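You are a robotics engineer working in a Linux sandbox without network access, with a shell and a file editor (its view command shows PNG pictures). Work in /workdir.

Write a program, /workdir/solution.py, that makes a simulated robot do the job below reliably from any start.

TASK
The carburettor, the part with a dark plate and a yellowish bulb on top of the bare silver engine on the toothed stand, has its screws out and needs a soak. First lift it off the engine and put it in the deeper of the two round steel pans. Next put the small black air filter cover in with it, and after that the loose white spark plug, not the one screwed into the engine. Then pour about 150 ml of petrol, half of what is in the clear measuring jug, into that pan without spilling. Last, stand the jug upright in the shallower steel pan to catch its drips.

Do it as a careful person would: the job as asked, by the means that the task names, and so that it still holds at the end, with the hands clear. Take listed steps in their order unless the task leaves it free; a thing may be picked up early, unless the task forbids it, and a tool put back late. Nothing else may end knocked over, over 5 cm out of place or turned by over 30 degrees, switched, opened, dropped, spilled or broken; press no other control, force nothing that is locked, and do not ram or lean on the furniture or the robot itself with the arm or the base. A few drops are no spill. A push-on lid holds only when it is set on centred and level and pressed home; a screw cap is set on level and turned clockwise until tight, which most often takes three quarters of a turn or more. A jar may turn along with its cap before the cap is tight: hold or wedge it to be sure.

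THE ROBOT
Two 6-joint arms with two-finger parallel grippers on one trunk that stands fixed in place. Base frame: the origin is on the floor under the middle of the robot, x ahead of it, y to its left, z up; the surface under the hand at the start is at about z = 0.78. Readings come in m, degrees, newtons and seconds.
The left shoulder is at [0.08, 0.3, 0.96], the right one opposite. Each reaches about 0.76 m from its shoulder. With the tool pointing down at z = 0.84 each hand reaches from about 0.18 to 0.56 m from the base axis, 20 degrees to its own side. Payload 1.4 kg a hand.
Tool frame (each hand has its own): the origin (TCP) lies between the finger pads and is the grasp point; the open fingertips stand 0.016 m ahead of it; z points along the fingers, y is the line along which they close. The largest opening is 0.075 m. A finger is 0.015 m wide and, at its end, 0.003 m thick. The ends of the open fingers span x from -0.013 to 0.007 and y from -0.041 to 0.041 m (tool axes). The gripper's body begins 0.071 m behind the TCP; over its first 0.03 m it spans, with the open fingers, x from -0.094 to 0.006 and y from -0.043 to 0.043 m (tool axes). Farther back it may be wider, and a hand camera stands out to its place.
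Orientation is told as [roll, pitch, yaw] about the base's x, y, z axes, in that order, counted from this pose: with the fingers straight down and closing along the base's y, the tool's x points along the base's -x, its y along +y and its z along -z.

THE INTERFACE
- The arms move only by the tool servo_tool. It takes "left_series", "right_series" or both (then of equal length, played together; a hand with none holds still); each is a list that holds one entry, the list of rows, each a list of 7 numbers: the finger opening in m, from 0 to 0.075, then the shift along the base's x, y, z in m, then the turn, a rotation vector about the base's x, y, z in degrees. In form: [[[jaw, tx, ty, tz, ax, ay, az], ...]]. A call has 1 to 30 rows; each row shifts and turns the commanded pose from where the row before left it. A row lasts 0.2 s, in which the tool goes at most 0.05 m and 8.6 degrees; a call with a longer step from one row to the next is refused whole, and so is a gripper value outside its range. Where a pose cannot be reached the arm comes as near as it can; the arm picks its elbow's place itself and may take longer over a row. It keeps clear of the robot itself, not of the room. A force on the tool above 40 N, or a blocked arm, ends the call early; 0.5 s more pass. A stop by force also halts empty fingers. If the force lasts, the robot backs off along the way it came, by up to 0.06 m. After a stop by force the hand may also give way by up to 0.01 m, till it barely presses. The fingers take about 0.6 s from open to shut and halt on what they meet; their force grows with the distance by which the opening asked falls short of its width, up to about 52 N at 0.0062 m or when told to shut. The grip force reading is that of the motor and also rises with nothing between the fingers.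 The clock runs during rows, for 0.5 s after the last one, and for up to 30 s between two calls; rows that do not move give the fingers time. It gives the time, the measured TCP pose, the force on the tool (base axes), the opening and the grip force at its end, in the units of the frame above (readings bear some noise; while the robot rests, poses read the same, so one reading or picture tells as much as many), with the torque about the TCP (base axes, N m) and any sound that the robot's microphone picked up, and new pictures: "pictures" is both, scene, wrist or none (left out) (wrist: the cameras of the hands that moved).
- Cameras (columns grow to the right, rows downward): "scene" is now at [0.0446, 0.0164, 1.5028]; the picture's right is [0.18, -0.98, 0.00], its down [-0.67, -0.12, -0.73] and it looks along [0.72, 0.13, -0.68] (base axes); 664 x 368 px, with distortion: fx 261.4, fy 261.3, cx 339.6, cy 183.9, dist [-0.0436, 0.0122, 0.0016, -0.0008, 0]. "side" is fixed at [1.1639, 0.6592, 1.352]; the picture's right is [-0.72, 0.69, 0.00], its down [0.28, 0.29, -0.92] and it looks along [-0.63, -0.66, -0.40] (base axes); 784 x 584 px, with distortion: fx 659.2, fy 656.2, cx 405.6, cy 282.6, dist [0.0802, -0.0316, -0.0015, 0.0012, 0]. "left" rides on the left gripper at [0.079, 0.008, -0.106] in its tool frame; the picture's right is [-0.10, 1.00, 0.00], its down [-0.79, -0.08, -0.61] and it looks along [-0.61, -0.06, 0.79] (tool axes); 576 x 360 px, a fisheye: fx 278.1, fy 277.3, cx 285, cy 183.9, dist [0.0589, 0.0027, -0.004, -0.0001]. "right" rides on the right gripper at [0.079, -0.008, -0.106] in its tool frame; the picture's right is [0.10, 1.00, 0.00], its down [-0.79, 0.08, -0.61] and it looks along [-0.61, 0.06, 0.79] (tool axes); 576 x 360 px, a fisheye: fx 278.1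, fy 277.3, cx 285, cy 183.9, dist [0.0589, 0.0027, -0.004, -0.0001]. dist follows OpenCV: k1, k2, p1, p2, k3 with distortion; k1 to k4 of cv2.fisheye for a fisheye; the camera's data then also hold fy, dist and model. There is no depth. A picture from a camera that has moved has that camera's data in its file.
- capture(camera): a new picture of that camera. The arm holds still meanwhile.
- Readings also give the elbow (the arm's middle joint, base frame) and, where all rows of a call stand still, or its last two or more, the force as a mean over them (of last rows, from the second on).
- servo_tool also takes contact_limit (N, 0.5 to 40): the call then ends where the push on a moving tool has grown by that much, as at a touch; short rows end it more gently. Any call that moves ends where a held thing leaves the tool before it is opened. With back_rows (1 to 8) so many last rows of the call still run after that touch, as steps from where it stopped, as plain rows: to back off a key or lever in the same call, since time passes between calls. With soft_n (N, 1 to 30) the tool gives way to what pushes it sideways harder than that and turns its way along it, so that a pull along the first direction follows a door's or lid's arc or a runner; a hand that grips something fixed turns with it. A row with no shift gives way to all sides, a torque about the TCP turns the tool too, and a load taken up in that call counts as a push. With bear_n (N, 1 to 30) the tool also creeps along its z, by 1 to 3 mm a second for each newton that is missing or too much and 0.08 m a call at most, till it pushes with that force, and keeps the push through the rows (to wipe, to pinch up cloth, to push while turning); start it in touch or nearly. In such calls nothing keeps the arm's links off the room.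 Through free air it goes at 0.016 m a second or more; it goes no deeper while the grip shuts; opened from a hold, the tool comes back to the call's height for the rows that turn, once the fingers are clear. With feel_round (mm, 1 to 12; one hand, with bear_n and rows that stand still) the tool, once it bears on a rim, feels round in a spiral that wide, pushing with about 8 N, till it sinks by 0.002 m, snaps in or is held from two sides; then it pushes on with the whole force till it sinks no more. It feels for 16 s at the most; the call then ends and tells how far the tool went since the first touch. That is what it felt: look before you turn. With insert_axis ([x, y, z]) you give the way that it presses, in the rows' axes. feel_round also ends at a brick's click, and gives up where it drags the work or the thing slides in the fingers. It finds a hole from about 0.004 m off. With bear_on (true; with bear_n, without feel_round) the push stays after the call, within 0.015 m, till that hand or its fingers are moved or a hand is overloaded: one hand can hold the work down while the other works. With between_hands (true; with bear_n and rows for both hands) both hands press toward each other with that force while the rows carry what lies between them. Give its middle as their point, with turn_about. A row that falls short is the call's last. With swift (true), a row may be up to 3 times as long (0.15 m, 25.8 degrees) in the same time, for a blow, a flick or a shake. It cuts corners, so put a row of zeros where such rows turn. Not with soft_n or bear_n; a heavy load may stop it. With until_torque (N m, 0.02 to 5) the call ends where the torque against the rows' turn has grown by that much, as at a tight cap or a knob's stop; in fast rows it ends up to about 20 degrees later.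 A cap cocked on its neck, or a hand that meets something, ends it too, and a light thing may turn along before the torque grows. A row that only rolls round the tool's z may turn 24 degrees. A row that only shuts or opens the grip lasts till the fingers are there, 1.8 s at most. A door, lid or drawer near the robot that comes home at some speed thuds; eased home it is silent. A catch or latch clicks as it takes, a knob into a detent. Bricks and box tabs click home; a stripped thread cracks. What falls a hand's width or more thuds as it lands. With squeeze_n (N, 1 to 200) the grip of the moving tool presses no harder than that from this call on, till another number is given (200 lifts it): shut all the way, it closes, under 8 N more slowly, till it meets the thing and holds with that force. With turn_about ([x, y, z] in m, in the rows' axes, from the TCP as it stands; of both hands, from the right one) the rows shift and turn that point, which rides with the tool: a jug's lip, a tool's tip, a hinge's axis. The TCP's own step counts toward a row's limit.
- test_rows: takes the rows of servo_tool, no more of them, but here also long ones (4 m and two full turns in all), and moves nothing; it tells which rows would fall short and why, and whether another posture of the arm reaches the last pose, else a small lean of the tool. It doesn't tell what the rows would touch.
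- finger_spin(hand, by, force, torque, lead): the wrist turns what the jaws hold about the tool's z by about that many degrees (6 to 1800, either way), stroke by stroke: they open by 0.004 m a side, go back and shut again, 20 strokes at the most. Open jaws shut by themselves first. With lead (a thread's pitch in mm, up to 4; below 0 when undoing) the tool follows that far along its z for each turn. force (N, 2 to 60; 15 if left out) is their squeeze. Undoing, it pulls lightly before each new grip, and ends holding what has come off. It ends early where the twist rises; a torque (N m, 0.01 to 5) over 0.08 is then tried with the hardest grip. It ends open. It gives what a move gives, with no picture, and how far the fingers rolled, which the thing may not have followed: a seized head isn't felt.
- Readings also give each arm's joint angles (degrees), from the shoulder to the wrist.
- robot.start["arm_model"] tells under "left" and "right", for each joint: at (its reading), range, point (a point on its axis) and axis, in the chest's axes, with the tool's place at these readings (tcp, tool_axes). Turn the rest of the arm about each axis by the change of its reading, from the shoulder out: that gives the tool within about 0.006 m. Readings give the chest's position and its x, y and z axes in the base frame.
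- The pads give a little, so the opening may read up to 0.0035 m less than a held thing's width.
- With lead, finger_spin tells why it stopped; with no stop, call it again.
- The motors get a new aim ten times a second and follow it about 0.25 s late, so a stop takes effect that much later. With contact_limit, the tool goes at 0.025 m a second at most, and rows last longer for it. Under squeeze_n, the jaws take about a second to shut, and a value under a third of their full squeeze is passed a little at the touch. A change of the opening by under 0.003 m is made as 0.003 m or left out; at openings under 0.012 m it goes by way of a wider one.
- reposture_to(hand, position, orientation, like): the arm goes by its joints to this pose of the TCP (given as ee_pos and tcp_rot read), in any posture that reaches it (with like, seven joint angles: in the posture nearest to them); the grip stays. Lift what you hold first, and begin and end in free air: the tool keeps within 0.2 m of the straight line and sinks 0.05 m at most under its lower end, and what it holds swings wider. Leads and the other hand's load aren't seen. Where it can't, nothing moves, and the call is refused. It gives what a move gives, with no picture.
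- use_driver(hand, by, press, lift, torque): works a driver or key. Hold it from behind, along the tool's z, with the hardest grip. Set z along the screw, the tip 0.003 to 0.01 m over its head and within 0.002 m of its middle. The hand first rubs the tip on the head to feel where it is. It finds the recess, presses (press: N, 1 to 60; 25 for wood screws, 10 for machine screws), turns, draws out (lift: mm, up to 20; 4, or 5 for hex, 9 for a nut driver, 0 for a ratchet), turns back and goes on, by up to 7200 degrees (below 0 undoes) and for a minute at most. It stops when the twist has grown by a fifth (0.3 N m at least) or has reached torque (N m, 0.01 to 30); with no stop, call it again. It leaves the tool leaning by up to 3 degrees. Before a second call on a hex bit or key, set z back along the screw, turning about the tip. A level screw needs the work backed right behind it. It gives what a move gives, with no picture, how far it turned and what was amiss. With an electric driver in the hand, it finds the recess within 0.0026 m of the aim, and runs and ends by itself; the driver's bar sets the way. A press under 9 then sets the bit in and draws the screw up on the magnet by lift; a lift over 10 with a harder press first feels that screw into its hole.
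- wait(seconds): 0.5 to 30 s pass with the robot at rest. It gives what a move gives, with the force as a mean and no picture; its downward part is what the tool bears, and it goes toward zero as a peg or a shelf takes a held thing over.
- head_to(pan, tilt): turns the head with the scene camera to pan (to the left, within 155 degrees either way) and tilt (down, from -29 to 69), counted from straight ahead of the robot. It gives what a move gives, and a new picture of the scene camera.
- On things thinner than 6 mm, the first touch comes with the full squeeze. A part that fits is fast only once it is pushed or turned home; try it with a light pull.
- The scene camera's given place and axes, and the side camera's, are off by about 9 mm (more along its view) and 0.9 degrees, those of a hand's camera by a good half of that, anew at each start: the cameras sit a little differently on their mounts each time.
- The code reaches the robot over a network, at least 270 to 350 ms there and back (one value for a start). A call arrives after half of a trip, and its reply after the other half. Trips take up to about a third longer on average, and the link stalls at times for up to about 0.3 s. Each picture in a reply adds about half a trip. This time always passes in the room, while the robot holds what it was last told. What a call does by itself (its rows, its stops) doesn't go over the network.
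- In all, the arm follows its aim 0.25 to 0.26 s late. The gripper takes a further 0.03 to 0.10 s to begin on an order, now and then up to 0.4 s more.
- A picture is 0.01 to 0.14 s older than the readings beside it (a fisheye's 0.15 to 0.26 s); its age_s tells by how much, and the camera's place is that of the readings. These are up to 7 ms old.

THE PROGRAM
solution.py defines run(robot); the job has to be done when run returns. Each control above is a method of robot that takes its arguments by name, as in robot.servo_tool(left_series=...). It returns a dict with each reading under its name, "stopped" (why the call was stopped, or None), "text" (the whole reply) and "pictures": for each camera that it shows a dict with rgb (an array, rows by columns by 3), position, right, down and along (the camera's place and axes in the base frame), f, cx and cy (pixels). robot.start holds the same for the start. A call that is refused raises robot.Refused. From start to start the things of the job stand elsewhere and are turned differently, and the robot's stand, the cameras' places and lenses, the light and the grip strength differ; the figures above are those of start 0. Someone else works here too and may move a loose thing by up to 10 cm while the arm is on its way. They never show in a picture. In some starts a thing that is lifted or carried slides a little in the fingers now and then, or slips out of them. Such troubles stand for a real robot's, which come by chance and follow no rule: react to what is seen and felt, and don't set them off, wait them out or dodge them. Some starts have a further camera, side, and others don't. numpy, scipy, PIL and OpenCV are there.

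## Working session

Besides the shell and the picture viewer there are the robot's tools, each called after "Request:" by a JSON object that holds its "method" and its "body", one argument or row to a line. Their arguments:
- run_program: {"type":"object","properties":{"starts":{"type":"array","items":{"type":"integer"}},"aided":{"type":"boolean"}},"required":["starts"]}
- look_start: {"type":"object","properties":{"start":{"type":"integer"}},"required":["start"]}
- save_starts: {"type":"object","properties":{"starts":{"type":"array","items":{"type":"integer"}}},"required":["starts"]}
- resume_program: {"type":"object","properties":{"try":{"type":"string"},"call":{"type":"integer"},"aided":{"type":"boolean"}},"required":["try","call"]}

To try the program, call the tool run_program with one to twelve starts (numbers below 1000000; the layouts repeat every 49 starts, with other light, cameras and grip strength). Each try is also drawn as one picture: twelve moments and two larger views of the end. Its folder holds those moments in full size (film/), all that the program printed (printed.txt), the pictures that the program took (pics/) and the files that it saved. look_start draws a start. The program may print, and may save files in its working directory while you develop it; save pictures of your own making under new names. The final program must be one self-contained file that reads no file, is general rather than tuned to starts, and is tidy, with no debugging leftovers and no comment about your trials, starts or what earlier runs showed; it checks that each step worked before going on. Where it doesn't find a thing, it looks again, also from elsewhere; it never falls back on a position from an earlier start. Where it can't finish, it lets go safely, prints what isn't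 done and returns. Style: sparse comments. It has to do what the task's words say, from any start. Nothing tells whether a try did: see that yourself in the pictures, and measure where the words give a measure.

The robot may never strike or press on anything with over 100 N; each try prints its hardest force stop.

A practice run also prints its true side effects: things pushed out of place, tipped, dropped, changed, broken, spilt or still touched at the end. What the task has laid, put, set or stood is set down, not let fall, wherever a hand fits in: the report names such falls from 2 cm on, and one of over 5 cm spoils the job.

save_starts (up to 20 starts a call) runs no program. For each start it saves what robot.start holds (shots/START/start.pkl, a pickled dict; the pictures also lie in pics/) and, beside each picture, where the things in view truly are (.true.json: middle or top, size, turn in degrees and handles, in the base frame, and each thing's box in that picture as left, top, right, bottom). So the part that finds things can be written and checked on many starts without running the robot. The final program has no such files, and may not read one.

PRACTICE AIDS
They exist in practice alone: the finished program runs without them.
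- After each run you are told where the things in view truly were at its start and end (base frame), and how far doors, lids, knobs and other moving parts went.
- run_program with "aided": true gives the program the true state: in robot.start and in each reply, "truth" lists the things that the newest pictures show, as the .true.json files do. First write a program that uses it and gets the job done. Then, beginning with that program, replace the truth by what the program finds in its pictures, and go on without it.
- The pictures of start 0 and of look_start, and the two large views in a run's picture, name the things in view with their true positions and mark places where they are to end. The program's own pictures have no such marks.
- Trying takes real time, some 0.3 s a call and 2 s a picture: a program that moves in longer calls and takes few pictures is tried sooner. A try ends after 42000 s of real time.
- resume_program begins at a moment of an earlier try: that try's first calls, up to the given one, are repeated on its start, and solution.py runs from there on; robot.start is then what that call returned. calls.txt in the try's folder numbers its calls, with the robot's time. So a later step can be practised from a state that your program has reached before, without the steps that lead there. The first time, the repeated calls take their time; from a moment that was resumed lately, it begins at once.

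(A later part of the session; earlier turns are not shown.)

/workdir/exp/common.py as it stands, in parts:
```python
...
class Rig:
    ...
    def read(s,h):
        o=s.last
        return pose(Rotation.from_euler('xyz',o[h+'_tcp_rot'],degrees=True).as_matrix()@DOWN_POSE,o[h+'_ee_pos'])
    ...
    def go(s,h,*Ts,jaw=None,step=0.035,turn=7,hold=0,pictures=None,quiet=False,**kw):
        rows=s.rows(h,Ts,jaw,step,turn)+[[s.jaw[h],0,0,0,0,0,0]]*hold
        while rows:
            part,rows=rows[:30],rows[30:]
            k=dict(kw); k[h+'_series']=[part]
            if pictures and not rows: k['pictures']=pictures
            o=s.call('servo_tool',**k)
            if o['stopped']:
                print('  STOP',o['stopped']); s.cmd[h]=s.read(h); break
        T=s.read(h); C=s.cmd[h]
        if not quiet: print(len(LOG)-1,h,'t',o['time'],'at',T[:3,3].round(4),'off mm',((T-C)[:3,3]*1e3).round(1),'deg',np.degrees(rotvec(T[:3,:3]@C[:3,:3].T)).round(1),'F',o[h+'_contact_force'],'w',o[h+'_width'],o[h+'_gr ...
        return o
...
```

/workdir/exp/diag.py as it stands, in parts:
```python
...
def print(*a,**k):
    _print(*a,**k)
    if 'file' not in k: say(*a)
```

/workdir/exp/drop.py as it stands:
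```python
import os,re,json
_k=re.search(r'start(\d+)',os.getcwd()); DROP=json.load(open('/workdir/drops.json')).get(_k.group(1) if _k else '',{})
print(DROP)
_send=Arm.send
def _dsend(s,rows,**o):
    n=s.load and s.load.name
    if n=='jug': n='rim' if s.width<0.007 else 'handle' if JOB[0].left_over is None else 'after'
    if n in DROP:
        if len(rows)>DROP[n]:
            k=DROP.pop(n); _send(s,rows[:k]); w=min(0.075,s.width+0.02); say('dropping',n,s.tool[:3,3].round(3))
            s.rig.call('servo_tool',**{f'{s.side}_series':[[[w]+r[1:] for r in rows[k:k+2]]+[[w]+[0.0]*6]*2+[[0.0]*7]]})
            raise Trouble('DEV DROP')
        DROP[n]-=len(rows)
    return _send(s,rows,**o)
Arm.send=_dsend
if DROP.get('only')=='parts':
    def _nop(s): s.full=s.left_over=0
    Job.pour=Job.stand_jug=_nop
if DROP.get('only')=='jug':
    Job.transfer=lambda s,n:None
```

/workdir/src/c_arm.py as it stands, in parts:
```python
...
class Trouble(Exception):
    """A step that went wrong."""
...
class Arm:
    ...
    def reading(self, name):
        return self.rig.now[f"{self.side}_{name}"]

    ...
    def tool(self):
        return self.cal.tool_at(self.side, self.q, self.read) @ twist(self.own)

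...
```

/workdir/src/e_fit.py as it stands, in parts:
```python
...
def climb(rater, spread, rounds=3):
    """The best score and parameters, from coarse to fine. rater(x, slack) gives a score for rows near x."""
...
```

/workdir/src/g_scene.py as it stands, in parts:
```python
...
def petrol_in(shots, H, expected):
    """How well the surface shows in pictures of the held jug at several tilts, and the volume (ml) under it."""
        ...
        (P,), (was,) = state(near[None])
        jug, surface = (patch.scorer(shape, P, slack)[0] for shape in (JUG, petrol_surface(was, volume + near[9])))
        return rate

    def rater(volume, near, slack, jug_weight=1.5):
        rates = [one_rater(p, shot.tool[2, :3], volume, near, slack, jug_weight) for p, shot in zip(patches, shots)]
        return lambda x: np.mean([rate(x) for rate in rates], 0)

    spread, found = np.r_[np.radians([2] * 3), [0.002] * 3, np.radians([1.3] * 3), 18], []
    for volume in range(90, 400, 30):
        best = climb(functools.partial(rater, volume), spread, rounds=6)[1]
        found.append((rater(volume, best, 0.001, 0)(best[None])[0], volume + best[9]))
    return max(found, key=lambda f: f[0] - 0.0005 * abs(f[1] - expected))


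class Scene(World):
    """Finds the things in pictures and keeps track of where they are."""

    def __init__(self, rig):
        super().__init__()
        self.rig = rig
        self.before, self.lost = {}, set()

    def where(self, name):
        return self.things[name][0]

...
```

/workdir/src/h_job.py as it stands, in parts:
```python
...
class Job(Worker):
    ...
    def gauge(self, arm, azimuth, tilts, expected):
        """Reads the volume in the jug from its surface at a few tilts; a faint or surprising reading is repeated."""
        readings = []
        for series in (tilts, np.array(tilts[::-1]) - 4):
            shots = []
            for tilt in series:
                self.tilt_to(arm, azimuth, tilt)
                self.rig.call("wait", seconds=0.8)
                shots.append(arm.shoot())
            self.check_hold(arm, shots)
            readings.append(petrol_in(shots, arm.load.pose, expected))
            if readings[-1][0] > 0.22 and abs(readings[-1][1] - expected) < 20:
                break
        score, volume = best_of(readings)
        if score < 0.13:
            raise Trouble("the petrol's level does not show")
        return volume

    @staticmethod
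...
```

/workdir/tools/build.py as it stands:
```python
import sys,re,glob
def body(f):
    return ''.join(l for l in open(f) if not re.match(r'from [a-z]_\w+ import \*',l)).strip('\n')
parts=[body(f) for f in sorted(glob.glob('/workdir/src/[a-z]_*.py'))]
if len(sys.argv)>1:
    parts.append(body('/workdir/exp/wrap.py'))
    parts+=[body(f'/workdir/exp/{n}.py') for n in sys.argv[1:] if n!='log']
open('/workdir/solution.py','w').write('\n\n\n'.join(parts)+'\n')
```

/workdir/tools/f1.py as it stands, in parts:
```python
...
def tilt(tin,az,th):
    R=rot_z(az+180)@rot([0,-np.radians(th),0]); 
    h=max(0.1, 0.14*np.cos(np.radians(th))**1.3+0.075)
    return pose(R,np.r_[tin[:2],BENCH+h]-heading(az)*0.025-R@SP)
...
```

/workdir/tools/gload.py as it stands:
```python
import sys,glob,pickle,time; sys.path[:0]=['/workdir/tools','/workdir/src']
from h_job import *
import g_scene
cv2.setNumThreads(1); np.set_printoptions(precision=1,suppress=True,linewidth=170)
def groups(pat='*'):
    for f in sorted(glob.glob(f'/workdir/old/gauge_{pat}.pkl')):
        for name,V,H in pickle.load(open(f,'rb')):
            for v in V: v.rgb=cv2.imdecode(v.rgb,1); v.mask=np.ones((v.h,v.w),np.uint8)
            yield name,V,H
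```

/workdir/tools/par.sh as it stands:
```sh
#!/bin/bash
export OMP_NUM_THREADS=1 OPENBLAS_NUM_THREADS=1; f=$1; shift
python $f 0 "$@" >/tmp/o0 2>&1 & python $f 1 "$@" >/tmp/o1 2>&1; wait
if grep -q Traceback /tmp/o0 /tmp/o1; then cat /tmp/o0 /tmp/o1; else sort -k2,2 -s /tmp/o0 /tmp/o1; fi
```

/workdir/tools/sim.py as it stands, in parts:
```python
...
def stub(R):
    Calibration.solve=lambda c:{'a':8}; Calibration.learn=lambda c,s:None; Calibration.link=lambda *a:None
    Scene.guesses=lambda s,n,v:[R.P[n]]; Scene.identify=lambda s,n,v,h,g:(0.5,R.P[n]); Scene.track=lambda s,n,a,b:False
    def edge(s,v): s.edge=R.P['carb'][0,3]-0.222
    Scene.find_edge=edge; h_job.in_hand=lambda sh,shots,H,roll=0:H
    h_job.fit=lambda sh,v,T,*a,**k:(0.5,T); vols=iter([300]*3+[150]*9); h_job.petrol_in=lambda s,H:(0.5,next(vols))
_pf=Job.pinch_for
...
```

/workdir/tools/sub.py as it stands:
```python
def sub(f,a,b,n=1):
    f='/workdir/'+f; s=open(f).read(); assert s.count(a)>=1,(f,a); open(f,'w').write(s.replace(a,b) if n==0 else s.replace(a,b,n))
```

```bash
cd /workdir; cat > /tmp/e7.py <<'EOF'
import sys; sys.path.insert(0,'/workdir/tools')
from sub import sub
s=open('/workdir/src/g_scene.py').read(); a=s.index('    spread, found = np.r_'); b=s.index('class Scene')
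sub('src/g_scene.py',s[a:b],'''    def reading(volume):
        spread = np.r_[np.radians([2] * 3), [0.002] * 3, np.radians([1.3] * 3), 25]
        best = climb(functools.partial(rater, volume), spread, rounds=8)[1]
        return rater(volume, best, 0.001, 0)(best[None])[0], volume + best[9]

    found = max(map(reading, range(90, 400, 30)), key=lambda f: f[0] - 0.0005 * abs(f[1] - expected))
    return reading(reading(found[1])[1])


''')
EOF
python /tmp/e7.py; cat > tools/gtest.py <<'EOF'
import sys; sys.path[:0]=['/workdir/tools']
from gload import *
F=[None]; import builtins
def mx(*a,**k):
    if 'key' in k and 'default' not in k: F[0]=list(a[0]); a=(F[0],)
    return builtins.max(*a,**k)
g_scene.max=mx
for i,(name,V,H) in enumerate(groups(sys.argv[2] if len(sys.argv)>2 else '*')):
    if i%2!=int(sys.argv[1]): continue
    t=time.process_time(); s,v=petrol_in(V,H,225)
    o=builtins.max([f for f in F[0] if abs(f[1]-v)>40])
    print('s',name,f'{s:.2f}/{v:.0f}  other {o[0]:.2f}/{o[1]:.0f}  near',sum(abs(b-v)<=20 for a,b in F[0]),f'{time.process_time()-t:.0f}s')
EOF
time tools/par.sh tools/gtest.py; sed -i 's/vols=iter(\[300\]\*3+\[150\]\*9); h_job.petrol_in=lambda s,H:/vols=iter([300]+[150]*9); h_job.petrol_in=lambda s,H,e:/' tools/sim.py; timeout 200 tools/par.sh tools/sim.py 6 10 | cut -c1-60
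```

```text
s 018_start18.0 0.48/296  other 0.25/5  near 8 3s
s 018_start18.1 0.47/293  other 0.10/32  near 8 3s
s 018_start21.0 0.43/301  other 0.18/53  near 7 3s
s 018_start21.1 0.28/309  other 0.19/116  near 7 3s
s 018_start29.0 0.39/303  other 0.14/141  near 7 3s
s 018_start29.1 0.33/300  other 0.24/19  near 7 3s
s 019_start0.0 0.63/300  other 0.26/29  near 8 3s
s 019_start0.1 0.61/117  other 0.10/394  near 5 3s
s 019_start17.0 0.57/301  other 0.14/134  near 7 3s
s 019_start17.1 0.51/126  other 0.15/369  near 6 3s
s 019_start18.0 0.51/300  other 0.22/50  near 8 3s
s 019_start18.1 0.49/129  other 0.10/454  near 6 3s
s 019_start20.0 0.53/303  other 0.14/71  near 8 3s
s 019_start20.1 0.62/130  other 0.11/402  near 5 3s
s 019_start23.0 0.44/305  other 0.10/76  near 7 3s
s 019_start23.1 0.46/125  other 0.16/397  near 6 3s
s 019_start25.0 0.49/305  other 0.26/33  near 7 3s
s 019_start25.1 0.42/139  other 0.09/383  near 6 3s
s 019_start26.0 0.44/305  other 0.20/53  near 7 3s
s 019_start26.1 0.38/128  other 0.06/428  near 6 3s
s 019_start28.0 0.39/302  other 0.14/51  near 7 3s
s 019_start28.1 0.30/119  other 0.11/385  near 5 3s
s 019_start35.0 0.46/303  other 0.13/51  near 7 3s
s 019_start35.1 0.42/129  other 0.11/361  near 5 3s
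s 020_start76.0 0.54/302  other 0.12/140  near 7 3s
s 020_start76.1 0.55/301  other 0.21/6  near 7 3s
s 020_start80.0 0.55/303  other 0.15/48  near 7 3s
s 020_start80.1 0.52/303  other 0.17/90  near 7 3s
s 020_start81.0 0.43/306  other 0.12/73  near 7 3s
s 020_start81.1 0.38/309  other 0.15/41  near 7 3s
s  6 cpu 20 calls 169 rows 2177 pics 102 <carb p0 lean50 rol
s 10 cpu 20 calls 171 rows 2219 pics 102 <carb p0 lean40 rol
real	0m46.358s
user	1m24.727s
sys	0m5.187s
```

```bash
cd /workdir; cat > /tmp/e8.py <<'EOF'
import sys; sys.path.insert(0,'/workdir/tools')
from sub import sub
sub('src/g_scene.py','''    found = max(map(reading, range(90, 400, 30)), key=lambda f: f[0] - 0.0005 * abs(f[1] - expected))
''','''    # The jug's own bottom looks like a very low level.
    found = max(map(reading, range(90, 400, 30)), key=lambda f: f[0] - 0.0005 * abs(f[1] - expected) - (f[1] < 65))
''')
sub('src/h_job.py','''        if score < 0.13:
            raise Trouble("the petrol's level does not show")
        return volume
''','''        if score < 0.18:
            print("The petrol's level is too faint to read; going by the jug's tilt.")
            return expected
        return volume
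''')
EOF
python /tmp/e8.py; awk '{print $4}' runs/021_start113/calls.txt | sed 's/servo_tool/./;s/capture/c/;s/head_to/H/;s/wait/W/' | tr -d '\n'
```

```text
..H.c.c.c.c.c.c.c.c...c.c.c.c.c.c.c.c..H...c.c.c...H.c.c.c.....cc.cc.......W.c...cc........c.c...H.c.c.c....cc.....cc......W.c...W.....H...c.c.c...H..c.c.c..H..c.c.c....c.c.c.c.c.c.H..c.c.c......cc..cc.......W.c........cc........c.c...H..c.c.c..H..c.c.c..H.c.c.c....cc..cc......W..........H.c.c.c...cc..cc.......W.c..cc.Wc.Wc.Wc....cc....W.Wc.Wc.Wc......cc..............c.c.H
```

View /workdir/runs/021_start113/film.png

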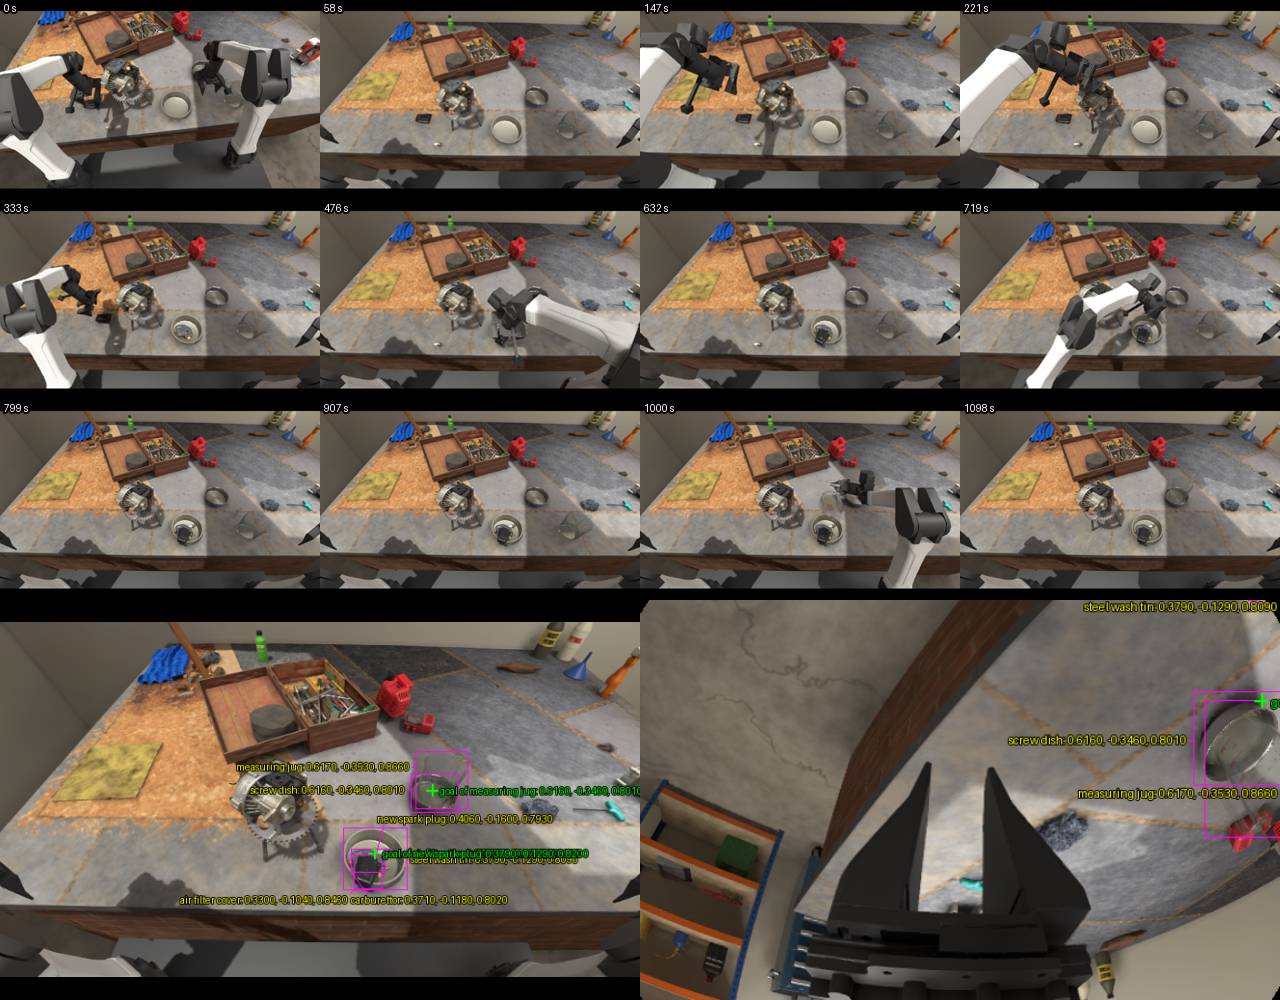

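```bash
cd /workdir; cat > /tmp/e9.py <<'EOF'
import sys; sys.path.insert(0,'/workdir/tools')
from sub import sub
sub('exp/drop.py','''    if n in DROP:
''','''    if n and n+'_at' in DROP:
        p=s.tool[:3,3]+np.cumsum([r[1:4] for r in rows],0); near=np.linalg.norm((p-JOB[0].scene.where('tin')[:3,3])[:,:2],axis=1)<DROP[n+'_at']/1000
        if near.any(): DROP[n]=max(0,int(near.argmax())-1); del DROP[n+'_at']
    if n in DROP:
''')
EOF
python /tmp/e9.py; cat > drops.json <<'EOF'
{"113":{"only":"parts","cover_at":70},"115":{"only":"parts","cover_at":50,"plug_at":50},"116":{"only":"parts","carb_at":80,"cover_at":95},"119":{"only":"parts","carb_at":120,"cover_at":120,"plug_at":100},"127":{"only":"parts","carb_at":50,"cover_at":60}}
EOF
python tools/build.py diag drop; timeout 200 tools/par.sh tools/sim.py 6 10 | cut -c1-60
```

```text
s  6 cpu 20 calls 169 rows 2177 pics 102 <carb p0 lean50 rol
s 10 cpu 19 calls 171 rows 2219 pics 102 <carb p0 lean40 rol
```

Request:
{"method": "run_program", "body": {
  "starts": [104,108,111,112,114,113,115,116,119,127],
  "aided": true
}}

```text
start 104: the program ran to its end; ended at 854 s after 344 calls; force stops 0; side effects: none; picture: runs/023_start104/film.png
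truly, at the start (base frame, m): carburettor middle [0.562, 0.174, 1.049], turned -125.0 degrees; steel wash tin middle [0.424, -0.1, 0.809], turned -70.0 degrees; air filter cover middle [0.471, 0.44, 0.793], turned 92.0 degrees; new spark plug middle [0.4, 0.284, 0.789], turned -90.0 degrees; measuring jug middle [0.422, -0.382, 0.852], turned 6.0 degrees; screw dish middle [0.784, -0.186, 0.801], turned 39.0 degrees; sprocket engine stand middle [0.557, 0.165, 0.85], turned -90.0 degrees; starter cup middle [0.541, 0.187, 0.982], turned to 0.0 degrees (shut 0.0, open 360.0); bare engine middle [0.556, 0.18, 0.985], turned -125.0 degrees; choke lever middle [0.533, 0.198, 1.059], turned to 0.0 degrees (shut 0.0, open 40.0); intake block middle [0.567, 0.159, 1.021], turned -125.0 degrees; primer bulb middle [0.549, 0.133, 1.046], slid to -0.0 (shut 0.0, open 0.006); throttle lever middle [0.581, 0.138, 1.046], turned to -0.0 degrees (shut 0.0, open 60.0); oily cotton rag middle [0.662, -0.638, 0.794]
truly, at the end (base frame, m): carburettor middle [0.421, -0.097, 0.802], turned 179.0 degrees; steel wash tin middle [0.428, -0.099, 0.809], turned -70.0 degrees; air filter cover middle [0.403, -0.087, 0.831], turned -3.0 degrees; new spark plug middle [0.471, -0.11, 0.792], turned -58.0 degrees; measuring jug middle [0.784, -0.198, 0.866], turned -87.0 degrees; screw dish middle [0.784, -0.186, 0.801], turned 39.0 degrees
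truly, parts that move: starter cup turns from 0 (shut) to 360 (open) degrees: 0 at the start, 0 to 0 on the way, 0 at the end; choke lever turns from 0 (shut) to 40 (open) degrees: 0 at the start, 0 to 0.3 on the way, 0.3 at the end; primer bulb slides from 0 (shut) to 6 (open) mm: -0 at the start, -0 to -0 on the way, -0 at the end; throttle lever turns from 0 (shut) to 60 (open) degrees: -0 at the start, -0 to -0 on the way, -0 at the end
{}
Done; poured about 154 of 306 ml.
cpu 145 real 2531

start 108: the program ran to its end; ended at 877 s after 357 calls; force stops 0; side effects: none; picture: runs/023_start108/film.png
truly, at the start (base frame, m): carburettor middle [0.462, 0.124, 1.049], turned -125.0 degrees; steel wash tin middle [0.336, -0.153, 0.809], turned -114.0 degrees; air filter cover middle [0.432, 0.303, 0.793], turned 68.0 degrees; new spark plug middle [0.3, 0.234, 0.789], turned -90.0 degrees; measuring jug middle [0.394, -0.455, 0.852], turned 36.0 degrees; screw dish middle [0.654, -0.308, 0.801], turned -152.0 degrees; sprocket engine stand middle [0.457, 0.115, 0.85], turned -90.0 degrees; starter cup middle [0.441, 0.137, 0.982], turned to 0.0 degrees (shut 0.0, open 360.0); bare engine middle [0.456, 0.13, 0.985], turned -125.0 degrees; stop switch wire middle [0.539, 0.187, 0.992]; choke lever middle [0.433, 0.148, 1.059], turned to 0.0 degrees (shut 0.0, open 40.0); intake block middle [0.467, 0.109, 1.021], turned -125.0 degrees; primer bulb middle [0.449, 0.083, 1.046], slid to -0.0 (shut 0.0, open 0.006); spark plug middle [0.521, 0.063, 0.97], turned -125.0 degrees; throttle lever middle [0.481, 0.088, 1.046], turned to -0.0 degrees (shut 0.0, open 60.0); oily cotton rag middle [0.562, -0.688, 0.794]
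truly, at the end (base frame, m): carburettor middle [0.329, -0.151, 0.802], turned -169.0 degrees; steel wash tin middle [0.338, -0.154, 0.809], turned -115.0 degrees; air filter cover middle [0.32, -0.145, 0.834], turned 20.0 degrees; new spark plug middle [0.383, -0.163, 0.793], turned 64.0 degrees; measuring jug middle [0.656, -0.314, 0.866], turned -54.0 degrees; screw dish middle [0.654, -0.308, 0.801], turned -152.0 degrees; throttle lever middle [0.318, -0.191, 0.799], turned to -0.0 degrees (shut 0.0, open 60.0); primer bulb middle [0.291, -0.171, 0.799], slid to -0.0 (shut 0.0, open 0.006)
truly, parts that move: starter cup turns from 0 (shut) to 360 (open) degrees: 0 at the start, 0 to 0 on the way, 0 at the end; choke lever turns from 0 (shut) to 40 (open) degrees: 0 at the start, 0 to 0 on the way, 0 at the end; primer bulb slides from 0 (shut) to 6 (open) mm: -0 at the start, -0 to -0 on the way, -0 at the end; throttle lever turns from 0 (shut) to 60 (open) degrees: -0 at the start, -0 to -0 on the way, -0 at the end; toolbox hasp turns from 186 (shut) to 0 (open) degrees: -0 at the start, -0 to -0 on the way, -0 at the end
{}
Done; poured about 138 of 306 ml.
cpu 136 real 2384

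start 111: the program ran to its end; ended at 861 s after 329 calls; force stops 0; side effects: none; picture: runs/023_start111/film.png
truly, at the start (base frame, m): carburettor middle [0.512, 0.224, 1.049], turned -125.0 degrees; steel wash tin middle [0.427, -0.019, 0.809], turned 86.0 degrees; air filter cover middle [0.398, 0.463, 0.793], turned 87.0 degrees; new spark plug middle [0.35, 0.334, 0.789], turned -90.0 degrees; measuring jug middle [0.414, -0.228, 0.852], turned 12.0 degrees; screw dish middle [0.627, -0.223, 0.801], turned -93.0 degrees; sprocket engine stand middle [0.507, 0.215, 0.85], turned -90.0 degrees; starter cup middle [0.491, 0.237, 0.982], turned to 0.0 degrees (shut 0.0, open 360.0); bare engine middle [0.506, 0.23, 0.985], turned -125.0 degrees; choke lever middle [0.483, 0.248, 1.059], turned to 0.0 degrees (shut 0.0, open 40.0); intake block middle [0.517, 0.209, 1.021], turned -125.0 degrees; primer bulb middle [0.499, 0.183, 1.046], slid to -0.0 (shut 0.0, open 0.006); throttle lever middle [0.531, 0.188, 1.046], turned to -0.0 degrees (shut 0.0, open 60.0); stop switch wire middle [0.589, 0.287, 0.992]; spark plug middle [0.571, 0.163, 0.97], turned -125.0 degrees; oily cotton rag middle [0.612, -0.588, 0.794]
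truly, at the end (base frame, m): carburettor middle [0.421, -0.019, 0.802], turned -164.0 degrees; steel wash tin middle [0.43, -0.019, 0.809], turned 85.0 degrees; air filter cover middle [0.414, -0.014, 0.834], turned 18.0 degrees; new spark plug middle [0.471, -0.018, 0.793], turned -37.0 degrees; measuring jug middle [0.631, -0.231, 0.866], turned -41.0 degrees; screw dish middle [0.627, -0.223, 0.801], turned -93.0 degrees; starter cup middle [0.491, 0.237, 0.982], turned to 0.0 degrees (shut 0.0, open 360.0); bare engine middle [0.506, 0.23, 0.985], turned -125.0 degrees
truly, parts that move: starter cup turns from 0 (shut) to 360 (open) degrees: 0 at the start, 0 to 0 on the way, 0 at the end; choke lever turns from 0 (shut) to 40 (open) degrees: 0 at the start, 0 to 0.1 on the way, 0.1 at the end; primer bulb slides from 0 (shut) to 6 (open) mm: -0 at the start, -0 to -0 on the way, -0 at the end; throttle lever turns from 0 (shut) to 60 (open) degrees: -0 at the start, -0 to -0 on the way, -0 at the end; toolbox hasp turns from 186 (shut) to 0 (open) degrees: -0 at the start, -0 to -0 on the way, -0 at the end
{}
Done; poured about 160 of 308 ml.
cpu 147 real 2369

start 112: the program ran to its end; ended at 878 s after 340 calls; force stops 0; side effects: none; picture: runs/023_start112/film.png
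truly, at the start (base frame, m): carburettor middle [0.562, 0.174, 1.049], turned -125.0 degrees; steel wash tin middle [0.431, -0.062, 0.809], turned -94.0 degrees; air filter cover middle [0.388, 0.415, 0.793], turned 30.0 degrees; new spark plug middle [0.4, 0.284, 0.789], turned -90.0 degrees; measuring jug middle [0.421, -0.33, 0.852], turned 115.0 degrees; screw dish middle [0.65, -0.048, 0.801], turned -90.0 degrees; sprocket engine stand middle [0.557, 0.165, 0.85], turned -90.0 degrees; starter cup middle [0.541, 0.187, 0.982], turned to 0.0 degrees (shut 0.0, open 360.0); bare engine middle [0.556, 0.18, 0.985], turned -125.0 degrees; choke lever middle [0.533, 0.198, 1.059], turned to 0.0 degrees (shut 0.0, open 40.0); intake block middle [0.567, 0.159, 1.021], turned -125.0 degrees; stop switch wire middle [0.639, 0.237, 0.992]; primer bulb middle [0.549, 0.133, 1.046], slid to -0.0 (shut 0.0, open 0.006); throttle lever middle [0.581, 0.138, 1.046], turned to -0.0 degrees (shut 0.0, open 60.0); spark plug middle [0.621, 0.113, 0.97], turned -125.0 degrees; oily cotton rag middle [0.662, -0.638, 0.794]
truly, at the end (base frame, m): carburettor middle [0.426, -0.05, 0.802], turned -162.0 degrees; steel wash tin middle [0.432, -0.062, 0.809], turned -94.0 degrees; air filter cover middle [0.417, -0.051, 0.834], turned 25.0 degrees; new spark plug middle [0.479, -0.061, 0.793], turned 20.0 degrees; measuring jug middle [0.663, -0.06, 0.866], turned -55.0 degrees; screw dish middle [0.65, -0.048, 0.801], turned -90.0 degrees
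truly, parts that move: starter cup turns from 0 (shut) to 360 (open) degrees: 0 at the start, 0 to 0 on the way, 0 at the end; choke lever turns from 0 (shut) to 40 (open) degrees: 0 at the start, 0 to 0 on the way, 0 at the end; primer bulb slides from 0 (shut) to 6 (open) mm: -0 at the start, -0 to -0 on the way, -0 at the end; throttle lever turns from 0 (shut) to 60 (open) degrees: -0 at the start, -0 to -0 on the way, -0 at the end
{}
Done; poured about 153 of 298 ml.
cpu 144 real 2484

start 114: the program ran to its end; ended at 848 s after 344 calls; force stops 0; side effects: none; picture: runs/023_start114/film.png
truly, at the start (base frame, m): carburettor middle [0.462, 0.174, 1.049], turned -125.0 degrees; steel wash tin middle [0.406, -0.083, 0.809], turned -146.0 degrees; air filter cover middle [0.393, 0.416, 0.793], turned -17.0 degrees; new spark plug middle [0.3, 0.284, 0.789], turned -90.0 degrees; measuring jug middle [0.398, -0.351, 0.852], turned -6.0 degrees; screw dish middle [0.655, -0.214, 0.801], turned -142.0 degrees; sprocket engine stand middle [0.457, 0.165, 0.85], turned -90.0 degrees; starter cup middle [0.441, 0.187, 0.982], turned to 0.0 degrees (shut 0.0, open 360.0); bare engine middle [0.456, 0.18, 0.985], turned -125.0 degrees; choke lever middle [0.433, 0.198, 1.059], turned to 0.0 degrees (shut 0.0, open 40.0); intake block middle [0.467, 0.159, 1.021], turned -125.0 degrees; stop switch wire middle [0.539, 0.237, 0.992]; primer bulb middle [0.449, 0.133, 1.046], slid to -0.0 (shut 0.0, open 0.006); throttle lever middle [0.481, 0.138, 1.046], turned to -0.0 degrees (shut 0.0, open 60.0); spark plug middle [0.521, 0.113, 0.97], turned -125.0 degrees; oily cotton rag middle [0.562, -0.638, 0.794]
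truly, at the end (base frame, m): carburettor middle [0.4, -0.08, 0.802], turned -152.0 degrees; steel wash tin middle [0.408, -0.083, 0.809], turned -147.0 degrees; air filter cover middle [0.393, -0.081, 0.834], turned -155.0 degrees; new spark plug middle [0.453, -0.077, 0.793], turned 53.0 degrees; measuring jug middle [0.658, -0.226, 0.866], turned -58.0 degrees; screw dish middle [0.655, -0.214, 0.801], turned -142.0 degrees; starter cup middle [0.441, 0.187, 0.982], turned to 0.0 degrees (shut 0.0, open 360.0); bare engine middle [0.456, 0.18, 0.985], turned -125.0 degrees
truly, parts that move: starter cup turns from 0 (shut) to 360 (open) degrees: 0 at the start, 0 to 0 on the way, 0 at the end; choke lever turns from 0 (shut) to 40 (open) degrees: 0 at the start, 0 to 0.1 on the way, 0.1 at the end; primer bulb slides from 0 (shut) to 6 (open) mm: -0 at the start, -0 to -0 on the way, -0 at the end; throttle lever turns from 0 (shut) to 60 (open) degrees: -0 at the start, -0 to -0 on the way, -0 at the end; toolbox hasp turns from 186 (shut) to 0 (open) degrees: -0 at the start, -0 to -0 on the way, -0 at the end
{}
Done; poured about 157 of 306 ml.
cpu 134 real 2386

start 113: the program ran to its end; ended at 1570 s after 438 calls; force stops 0; side effects: none; picture: runs/023_start113/film.png
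truly, at the start (base frame, m): carburettor middle [0.462, 0.124, 1.049], turned -125.0 degrees; steel wash tin middle [0.375, -0.127, 0.809], turned -1.0 degrees; air filter cover middle [0.453, 0.349, 0.793], turned 179.0 degrees; new spark plug middle [0.3, 0.234, 0.789], turned -90.0 degrees; measuring jug middle [0.383, -0.447, 0.852], turned 32.0 degrees; screw dish middle [0.616, -0.346, 0.801], turned -142.0 degrees; starter cup middle [0.441, 0.137, 0.982], turned to 0.0 degrees (shut 0.0, open 360.0); sprocket engine stand middle [0.457, 0.115, 0.85], turned -90.0 degrees; bare engine middle [0.456, 0.13, 0.985], turned -125.0 degrees; stop switch wire middle [0.539, 0.187, 0.992]; choke lever middle [0.433, 0.148, 1.059], turned to 0.0 degrees (shut 0.0, open 40.0); intake block middle [0.467, 0.109, 1.021], turned -125.0 degrees; primer bulb middle [0.449, 0.083, 1.046], slid to -0.0 (shut 0.0, open 0.006); spark plug middle [0.521, 0.063, 0.97], turned -125.0 degrees; throttle lever middle [0.481, 0.088, 1.046], turned to -0.0 degrees (shut 0.0, open 60.0); oily cotton rag middle [0.562, -0.688, 0.794]
truly, at the end (base frame, m): carburettor middle [0.367, -0.124, 0.802], turned -169.0 degrees; steel wash tin middle [0.375, -0.127, 0.809], turned -1.0 degrees; air filter cover middle [0.136, 0.15, 0.059], turned -130.0 degrees; new spark plug middle [0.3, 0.234, 0.789], turned -90.0 degrees; measuring jug middle [0.383, -0.447, 0.852], turned 32.0 degrees; screw dish middle [0.616, -0.346, 0.801], turned -142.0 degrees
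truly, parts that move: starter cup turns from 0 (shut) to 360 (open) degrees: 0 at the start, 0 to 0 on the way, 0 at the end; choke lever turns from 0 (shut) to 40 (open) degrees: 0 at the start, 0 to 0.2 on the way, 0.2 at the end; primer bulb slides from 0 (shut) to 6 (open) mm: -0 at the start, -0 to -0 on the way, -0 at the end; throttle lever turns from 0 (shut) to 60 (open) degrees: -0 at the start, -0 to -0 on the way, -0 at the end; toolbox hasp turns from 186 (shut) to 0 (open) degrees: -0 at the start, -0 to -0 on the way, -0 at the end
{'only': 'parts', 'cover_at': 70}
Trouble: DEV DROP
Trouble: the air filter cover is not where it was
Trouble: the air filter cover is not where it was
Trouble: the air filter cover is nowhere to be seen
Trouble: the air filter cover is nowhere to be seen
Trouble: the air filter cover has been moved
Not done (the air filter cover has been moved): put the air filter cover in the deep pan; put the spark plug in the deep pan; pour the petrol; stand the jug in the shallow pan
cpu 383 real 1954

start 115: the program ran to its end; ended at 1187 s after 339 calls; force stops 0; side effects: filter cover was dropped, not set down; new plug was dropped, not set down; air filter cover was let fall 6 cm into its place; new spark plug was let fall 10 cm into its place; picture: runs/023_start115/film.png
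truly, at the start (base frame, m): carburettor middle [0.512, 0.174, 1.049], turned -125.0 degrees; steel wash tin middle [0.483, -0.073, 0.809], turned 68.0 degrees; air filter cover middle [0.486, 0.351, 0.793], turned -165.0 degrees; new spark plug middle [0.35, 0.284, 0.789], turned -90.0 degrees; measuring jug middle [0.385, -0.363, 0.852], turned 90.0 degrees; screw dish middle [0.725, -0.252, 0.801], turned 57.0 degrees; starter cup middle [0.491, 0.187, 0.982], turned to 0.0 degrees (shut 0.0, open 360.0); sprocket engine stand middle [0.507, 0.165, 0.85], turned -90.0 degrees; bare engine middle [0.506, 0.18, 0.985], turned -125.0 degrees; choke lever middle [0.483, 0.198, 1.059], turned to 0.0 degrees (shut 0.0, open 40.0); intake block middle [0.517, 0.159, 1.021], turned -125.0 degrees; primer bulb middle [0.499, 0.133, 1.046], slid to -0.0 (shut 0.0, open 0.006); stop switch wire middle [0.589, 0.237, 0.992]; throttle lever middle [0.531, 0.138, 1.046], turned to -0.0 degrees (shut 0.0, open 60.0); spark plug middle [0.571, 0.113, 0.97], turned -125.0 degrees; oily cotton rag middle [0.612, -0.638, 0.794]
truly, at the end (base frame, m): carburettor middle [0.478, -0.07, 0.802], turned -151.0 degrees; steel wash tin middle [0.483, -0.073, 0.809], turned 68.0 degrees; air filter cover middle [0.43, -0.108, 0.845], turned 119.0 degrees; new spark plug middle [0.44, -0.054, 0.792], turned 161.0 degrees; measuring jug middle [0.385, -0.363, 0.852], turned 90.0 degrees; screw dish middle [0.725, -0.252, 0.801], turned 57.0 degrees
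truly, parts that move: starter cup turns from 0 (shut) to 360 (open) degrees: 0 at the start, 0 to 0 on the way, 0 at the end; choke lever turns from 0 (shut) to 40 (open) degrees: 0 at the start, 0 to 0.3 on the way, 0.3 at the end; primer bulb slides from 0 (shut) to 6 (open) mm: -0 at the start, -0 to -0 on the way, -0 at the end; throttle lever turns from 0 (shut) to 60 (open) degrees: -0 at the start, -0 to -0 on the way, -0 at the end; toolbox hasp turns from 186 (shut) to 0 (open) degrees: -0 at the start, -0 to -0 on the way, -0 at the end
{'only': 'parts', 'cover_at': 50, 'plug_at': 50}
Trouble: the air filter cover has been moved
Trouble: DEV DROP
Trouble: DEV DROP
Done; poured about 0 of 0 ml.
cpu 225 real 1330

start 116: the program ran to its end; ended at 1562 s after 326 calls; force stops 0; side effects: carburettor was dropped, not set down; carburettor was let fall 7 cm into its place; picture: runs/023_start116/film.png
truly, at the start (base frame, m): carburettor middle [0.462, 0.174, 1.049], turned -125.0 degrees; steel wash tin middle [0.359, -0.167, 0.809], turned 175.0 degrees; air filter cover middle [0.485, 0.343, 0.793], turned 132.0 degrees; new spark plug middle [0.3, 0.284, 0.789], turned -90.0 degrees; measuring jug middle [0.381, -0.373, 0.852], turned 44.0 degrees; screw dish middle [0.612, -0.28, 0.801], turned -46.0 degrees; sprocket engine stand middle [0.457, 0.165, 0.85], turned -90.0 degrees; starter cup middle [0.441, 0.187, 0.982], turned to 0.0 degrees (shut 0.0, open 360.0); bare engine middle [0.456, 0.18, 0.985], turned -125.0 degrees; choke lever middle [0.433, 0.198, 1.059], turned to 0.0 degrees (shut 0.0, open 40.0); intake block middle [0.467, 0.159, 1.021], turned -125.0 degrees; stop switch wire middle [0.539, 0.237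, 0.992]; primer bulb middle [0.449, 0.133, 1.046], slid to -0.0 (shut 0.0, open 0.006); throttle lever middle [0.481, 0.138, 1.046], turned to -0.0 degrees (shut 0.0, open 60.0); spark plug middle [0.521, 0.113, 0.97], turned -125.0 degrees; oily cotton rag middle [0.562, -0.638, 0.794]
truly, at the end (base frame, m): carburettor middle [0.416, -0.077, 0.798], turned -96.0 degrees; steel wash tin middle [0.356, -0.175, 0.809], turned 174.0 degrees; air filter cover middle [0.485, 0.343, 0.793], turned 132.0 degrees; new spark plug middle [0.3, 0.284, 0.789], turned -90.0 degrees; measuring jug middle [0.381, -0.373, 0.852], turned 44.0 degrees; screw dish middle [0.612, -0.28, 0.801], turned -46.0 degrees; starter cup middle [0.441, 0.187, 0.982], turned to 0.0 degrees (shut 0.0, open 360.0); bare engine middle [0.456, 0.18, 0.985], turned -125.0 degrees
truly, parts that move: starter cup turns from 0 (shut) to 360 (open) degrees: 0 at the start, 0 to 0 on the way, 0 at the end; choke lever turns from 0 (shut) to 40 (open) degrees: 0 at the start, 0 to 0 on the way, 0 at the end; primer bulb slides from 0 (shut) to 6 (open) mm: -0 at the start, -0 to -0 on the way, -0 at the end; throttle lever turns from 0 (shut) to 60 (open) degrees: -0 at the start, -0 to -0 on the way, -0 at the end; toolbox hasp turns from 186 (shut) to 0 (open) degrees: -0 at the start, -0 to -0 on the way, -0 at the end; toolbox lid turns from 0 (shut) to 180 (open) degrees: 180 at the start, 180 to 180 on the way, 180 at the end
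{'only': 'parts', 'carb_at': 80, 'cover_at': 95}
Trouble: DEV DROP
Trouble: no way to grip the carburettor
Trouble: no way to grip the carburettor
Trouble: no way to grip the carburettor
Trouble: no way to grip the carburettor
Trouble: no way to grip the carburettor
Not done (no way to grip the carburettor): put the carburettor in the deep pan; put the air filter cover in the deep pan; put the spark plug in the deep pan; pour the petrol; stand the jug in the shallow pan
cpu 623 real 2171

start 119: the program ran to its end; ended at 3445 s after 663 calls; force stops 0; side effects: carburettor on the floor; carburettor is still touched; carburettor was dropped, not set down; carburettor was let fall 82 cm into its place; picture: runs/023_start119/film.png
truly, at the start (base frame, m): carburettor middle [0.562, 0.124, 1.049], turned -125.0 degrees; steel wash tin middle [0.437, -0.128, 0.809], turned 66.0 degrees; air filter cover middle [0.611, 0.338, 0.793], turned 51.0 degrees; new spark plug middle [0.4, 0.234, 0.789], turned -90.0 degrees; measuring jug middle [0.423, -0.386, 0.852], turned 26.0 degrees; screw dish middle [0.685, -0.14, 0.801], turned 79.0 degrees; starter cup middle [0.541, 0.137, 0.982], turned to 0.0 degrees (shut 0.0, open 360.0); sprocket engine stand middle [0.557, 0.115, 0.85], turned -90.0 degrees; bare engine middle [0.556, 0.13, 0.985], turned -125.0 degrees; choke lever middle [0.533, 0.148, 1.059], turned to 0.0 degrees (shut 0.0, open 40.0); stop switch wire middle [0.639, 0.187, 0.992]; intake block middle [0.567, 0.109, 1.021], turned -125.0 degrees; primer bulb middle [0.549, 0.083, 1.046], slid to -0.0 (shut 0.0, open 0.006); throttle lever middle [0.581, 0.088, 1.046], turned to -0.0 degrees (shut 0.0, open 60.0); spark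 plug middle [0.621, 0.063, 0.97], turned -125.0 degrees
truly, at the end (base frame, m): carburettor middle [0.179, -0.002, 0.073], turned -152.0 degrees; steel wash tin middle [0.437, -0.128, 0.809], turned 66.0 degrees; air filter cover middle [0.611, 0.338, 0.793], turned 51.0 degrees; new spark plug middle [0.4, 0.234, 0.789], turned -90.0 degrees; measuring jug middle [0.423, -0.386, 0.852], turned 26.0 degrees; screw dish middle [0.685, -0.14, 0.801], turned 79.0 degrees
truly, parts that move: starter cup turns from 0 (shut) to 360 (open) degrees: 0 at the start, 0 to 0 on the way, 0 at the end; choke lever turns from 0 (shut) to 40 (open) degrees: 0 at the start, 0 to 0 on the way, 0 at the end; primer bulb slides from 0 (shut) to 6 (open) mm: -0 at the start, -0 to -0 on the way, -0 at the end; throttle lever turns from 0 (shut) to 60 (open) degrees: -0 at the start, -0 to -0 on the way, -0 at the end; toolbox hasp turns from 186 (shut) to 0 (open) degrees: -0 at the start, -0 to -0 on the way, -0 at the end; toolbox lid turns from 0 (shut) to 180 (open) degrees: 180 at the start, 180 to 180 on the way, 180 at the end
{'only': 'parts', 'carb_at': 120, 'cover_at': 120, 'plug_at': 100}
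Trouble: DEV DROP
Trouble: the carburettor is nowhere to be seen
Trouble: the carburettor is nowhere to be seen
Trouble: the carburettor is nowhere to be seen
Trouble: the carburettor is nowhere to be seen
Trouble: the carburettor is nowhere to be seen
Not done (the carburettor is nowhere to be seen): put the carburettor in the deep pan; put the air filter cover in the deep pan; put the spark plug in the deep pan; pour the petrol; stand the jug in the shallow pan
cpu 1387 real 4540

start 127: the program ran to its end; ended at 949 s after 331 calls; force stops 0; side effects: carburettor was dropped, not set down; carburettor was let fall 13 cm into its place; picture: runs/023_start127/film.png
truly, at the start (base frame, m): carburettor middle [0.512, 0.224, 1.049], turned -125.0 degrees; steel wash tin middle [0.452, -0.053, 0.809], turned -88.0 degrees; air filter cover middle [0.357, 0.49, 0.793], turned 151.0 degrees; new spark plug middle [0.35, 0.334, 0.789], turned -90.0 degrees; measuring jug middle [0.525, -0.263, 0.852], turned 44.0 degrees; screw dish middle [0.689, -0.039, 0.801], turned -128.0 degrees; sprocket engine stand middle [0.507, 0.215, 0.85], turned -90.0 degrees; starter cup middle [0.491, 0.237, 0.982], turned to 0.0 degrees (shut 0.0, open 360.0); bare engine middle [0.506, 0.23, 0.985], turned -125.0 degrees; choke lever middle [0.483, 0.248, 1.059], turned to 0.0 degrees (shut 0.0, open 40.0); intake block middle [0.517, 0.209, 1.021], turned -125.0 degrees; primer bulb middle [0.499, 0.183, 1.046], slid to -0.0 (shut 0.0, open 0.006); throttle lever middle [0.531, 0.188, 1.046], turned to -0.0 degrees (shut 0.0, open 60.0); stop switch wire middle [0.589, 0.287, 0.992]; spark plug middle [0.571, 0.163, 0.97], turned -125.0 degrees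; oily cotton rag middle [0.612, -0.588, 0.794]
truly, at the end (base frame, m): carburettor middle [0.45, -0.052, 0.802], turned -169.0 degrees; steel wash tin middle [0.452, -0.055, 0.809], turned -83.0 degrees; air filter cover middle [0.436, -0.036, 0.832], turned -9.0 degrees; new spark plug middle [0.495, -0.069, 0.792], turned -69.0 degrees; measuring jug middle [0.525, -0.263, 0.852], turned 44.0 degrees; screw dish middle [0.689, -0.039, 0.801], turned -128.0 degrees; starter cup middle [0.491, 0.237, 0.982], turned to 0.0 degrees (shut 0.0, open 360.0); bare engine middle [0.506, 0.23, 0.985], turned -125.0 degrees
truly, parts that move: starter cup turns from 0 (shut) to 360 (open) degrees: 0 at the start, 0 to 0 on the way, 0 at the end; choke lever turns from 0 (shut) to 40 (open) degrees: 0 at the start, 0 to 0 on the way, 0 at the end; primer bulb slides from 0 (shut) to 6 (open) mm: -0 at the start, -0 to -0 on the way, -0 at the end; throttle lever turns from 0 (shut) to 60 (open) degrees: -0 at the start, -0 to -0 on the way, -0 at the end; toolbox hasp turns from 186 (shut) to 0 (open) degrees: -0 at the start, -0 to -0 on the way, -0 at the end
{'only': 'parts', 'carb_at': 50, 'cover_at': 60}
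Trouble: DEV DROP
Trouble: the air filter cover has been moved
Trouble: DEV DROP
Done; poured about 0 of 0 ml.
cpu 192 real 1118
```

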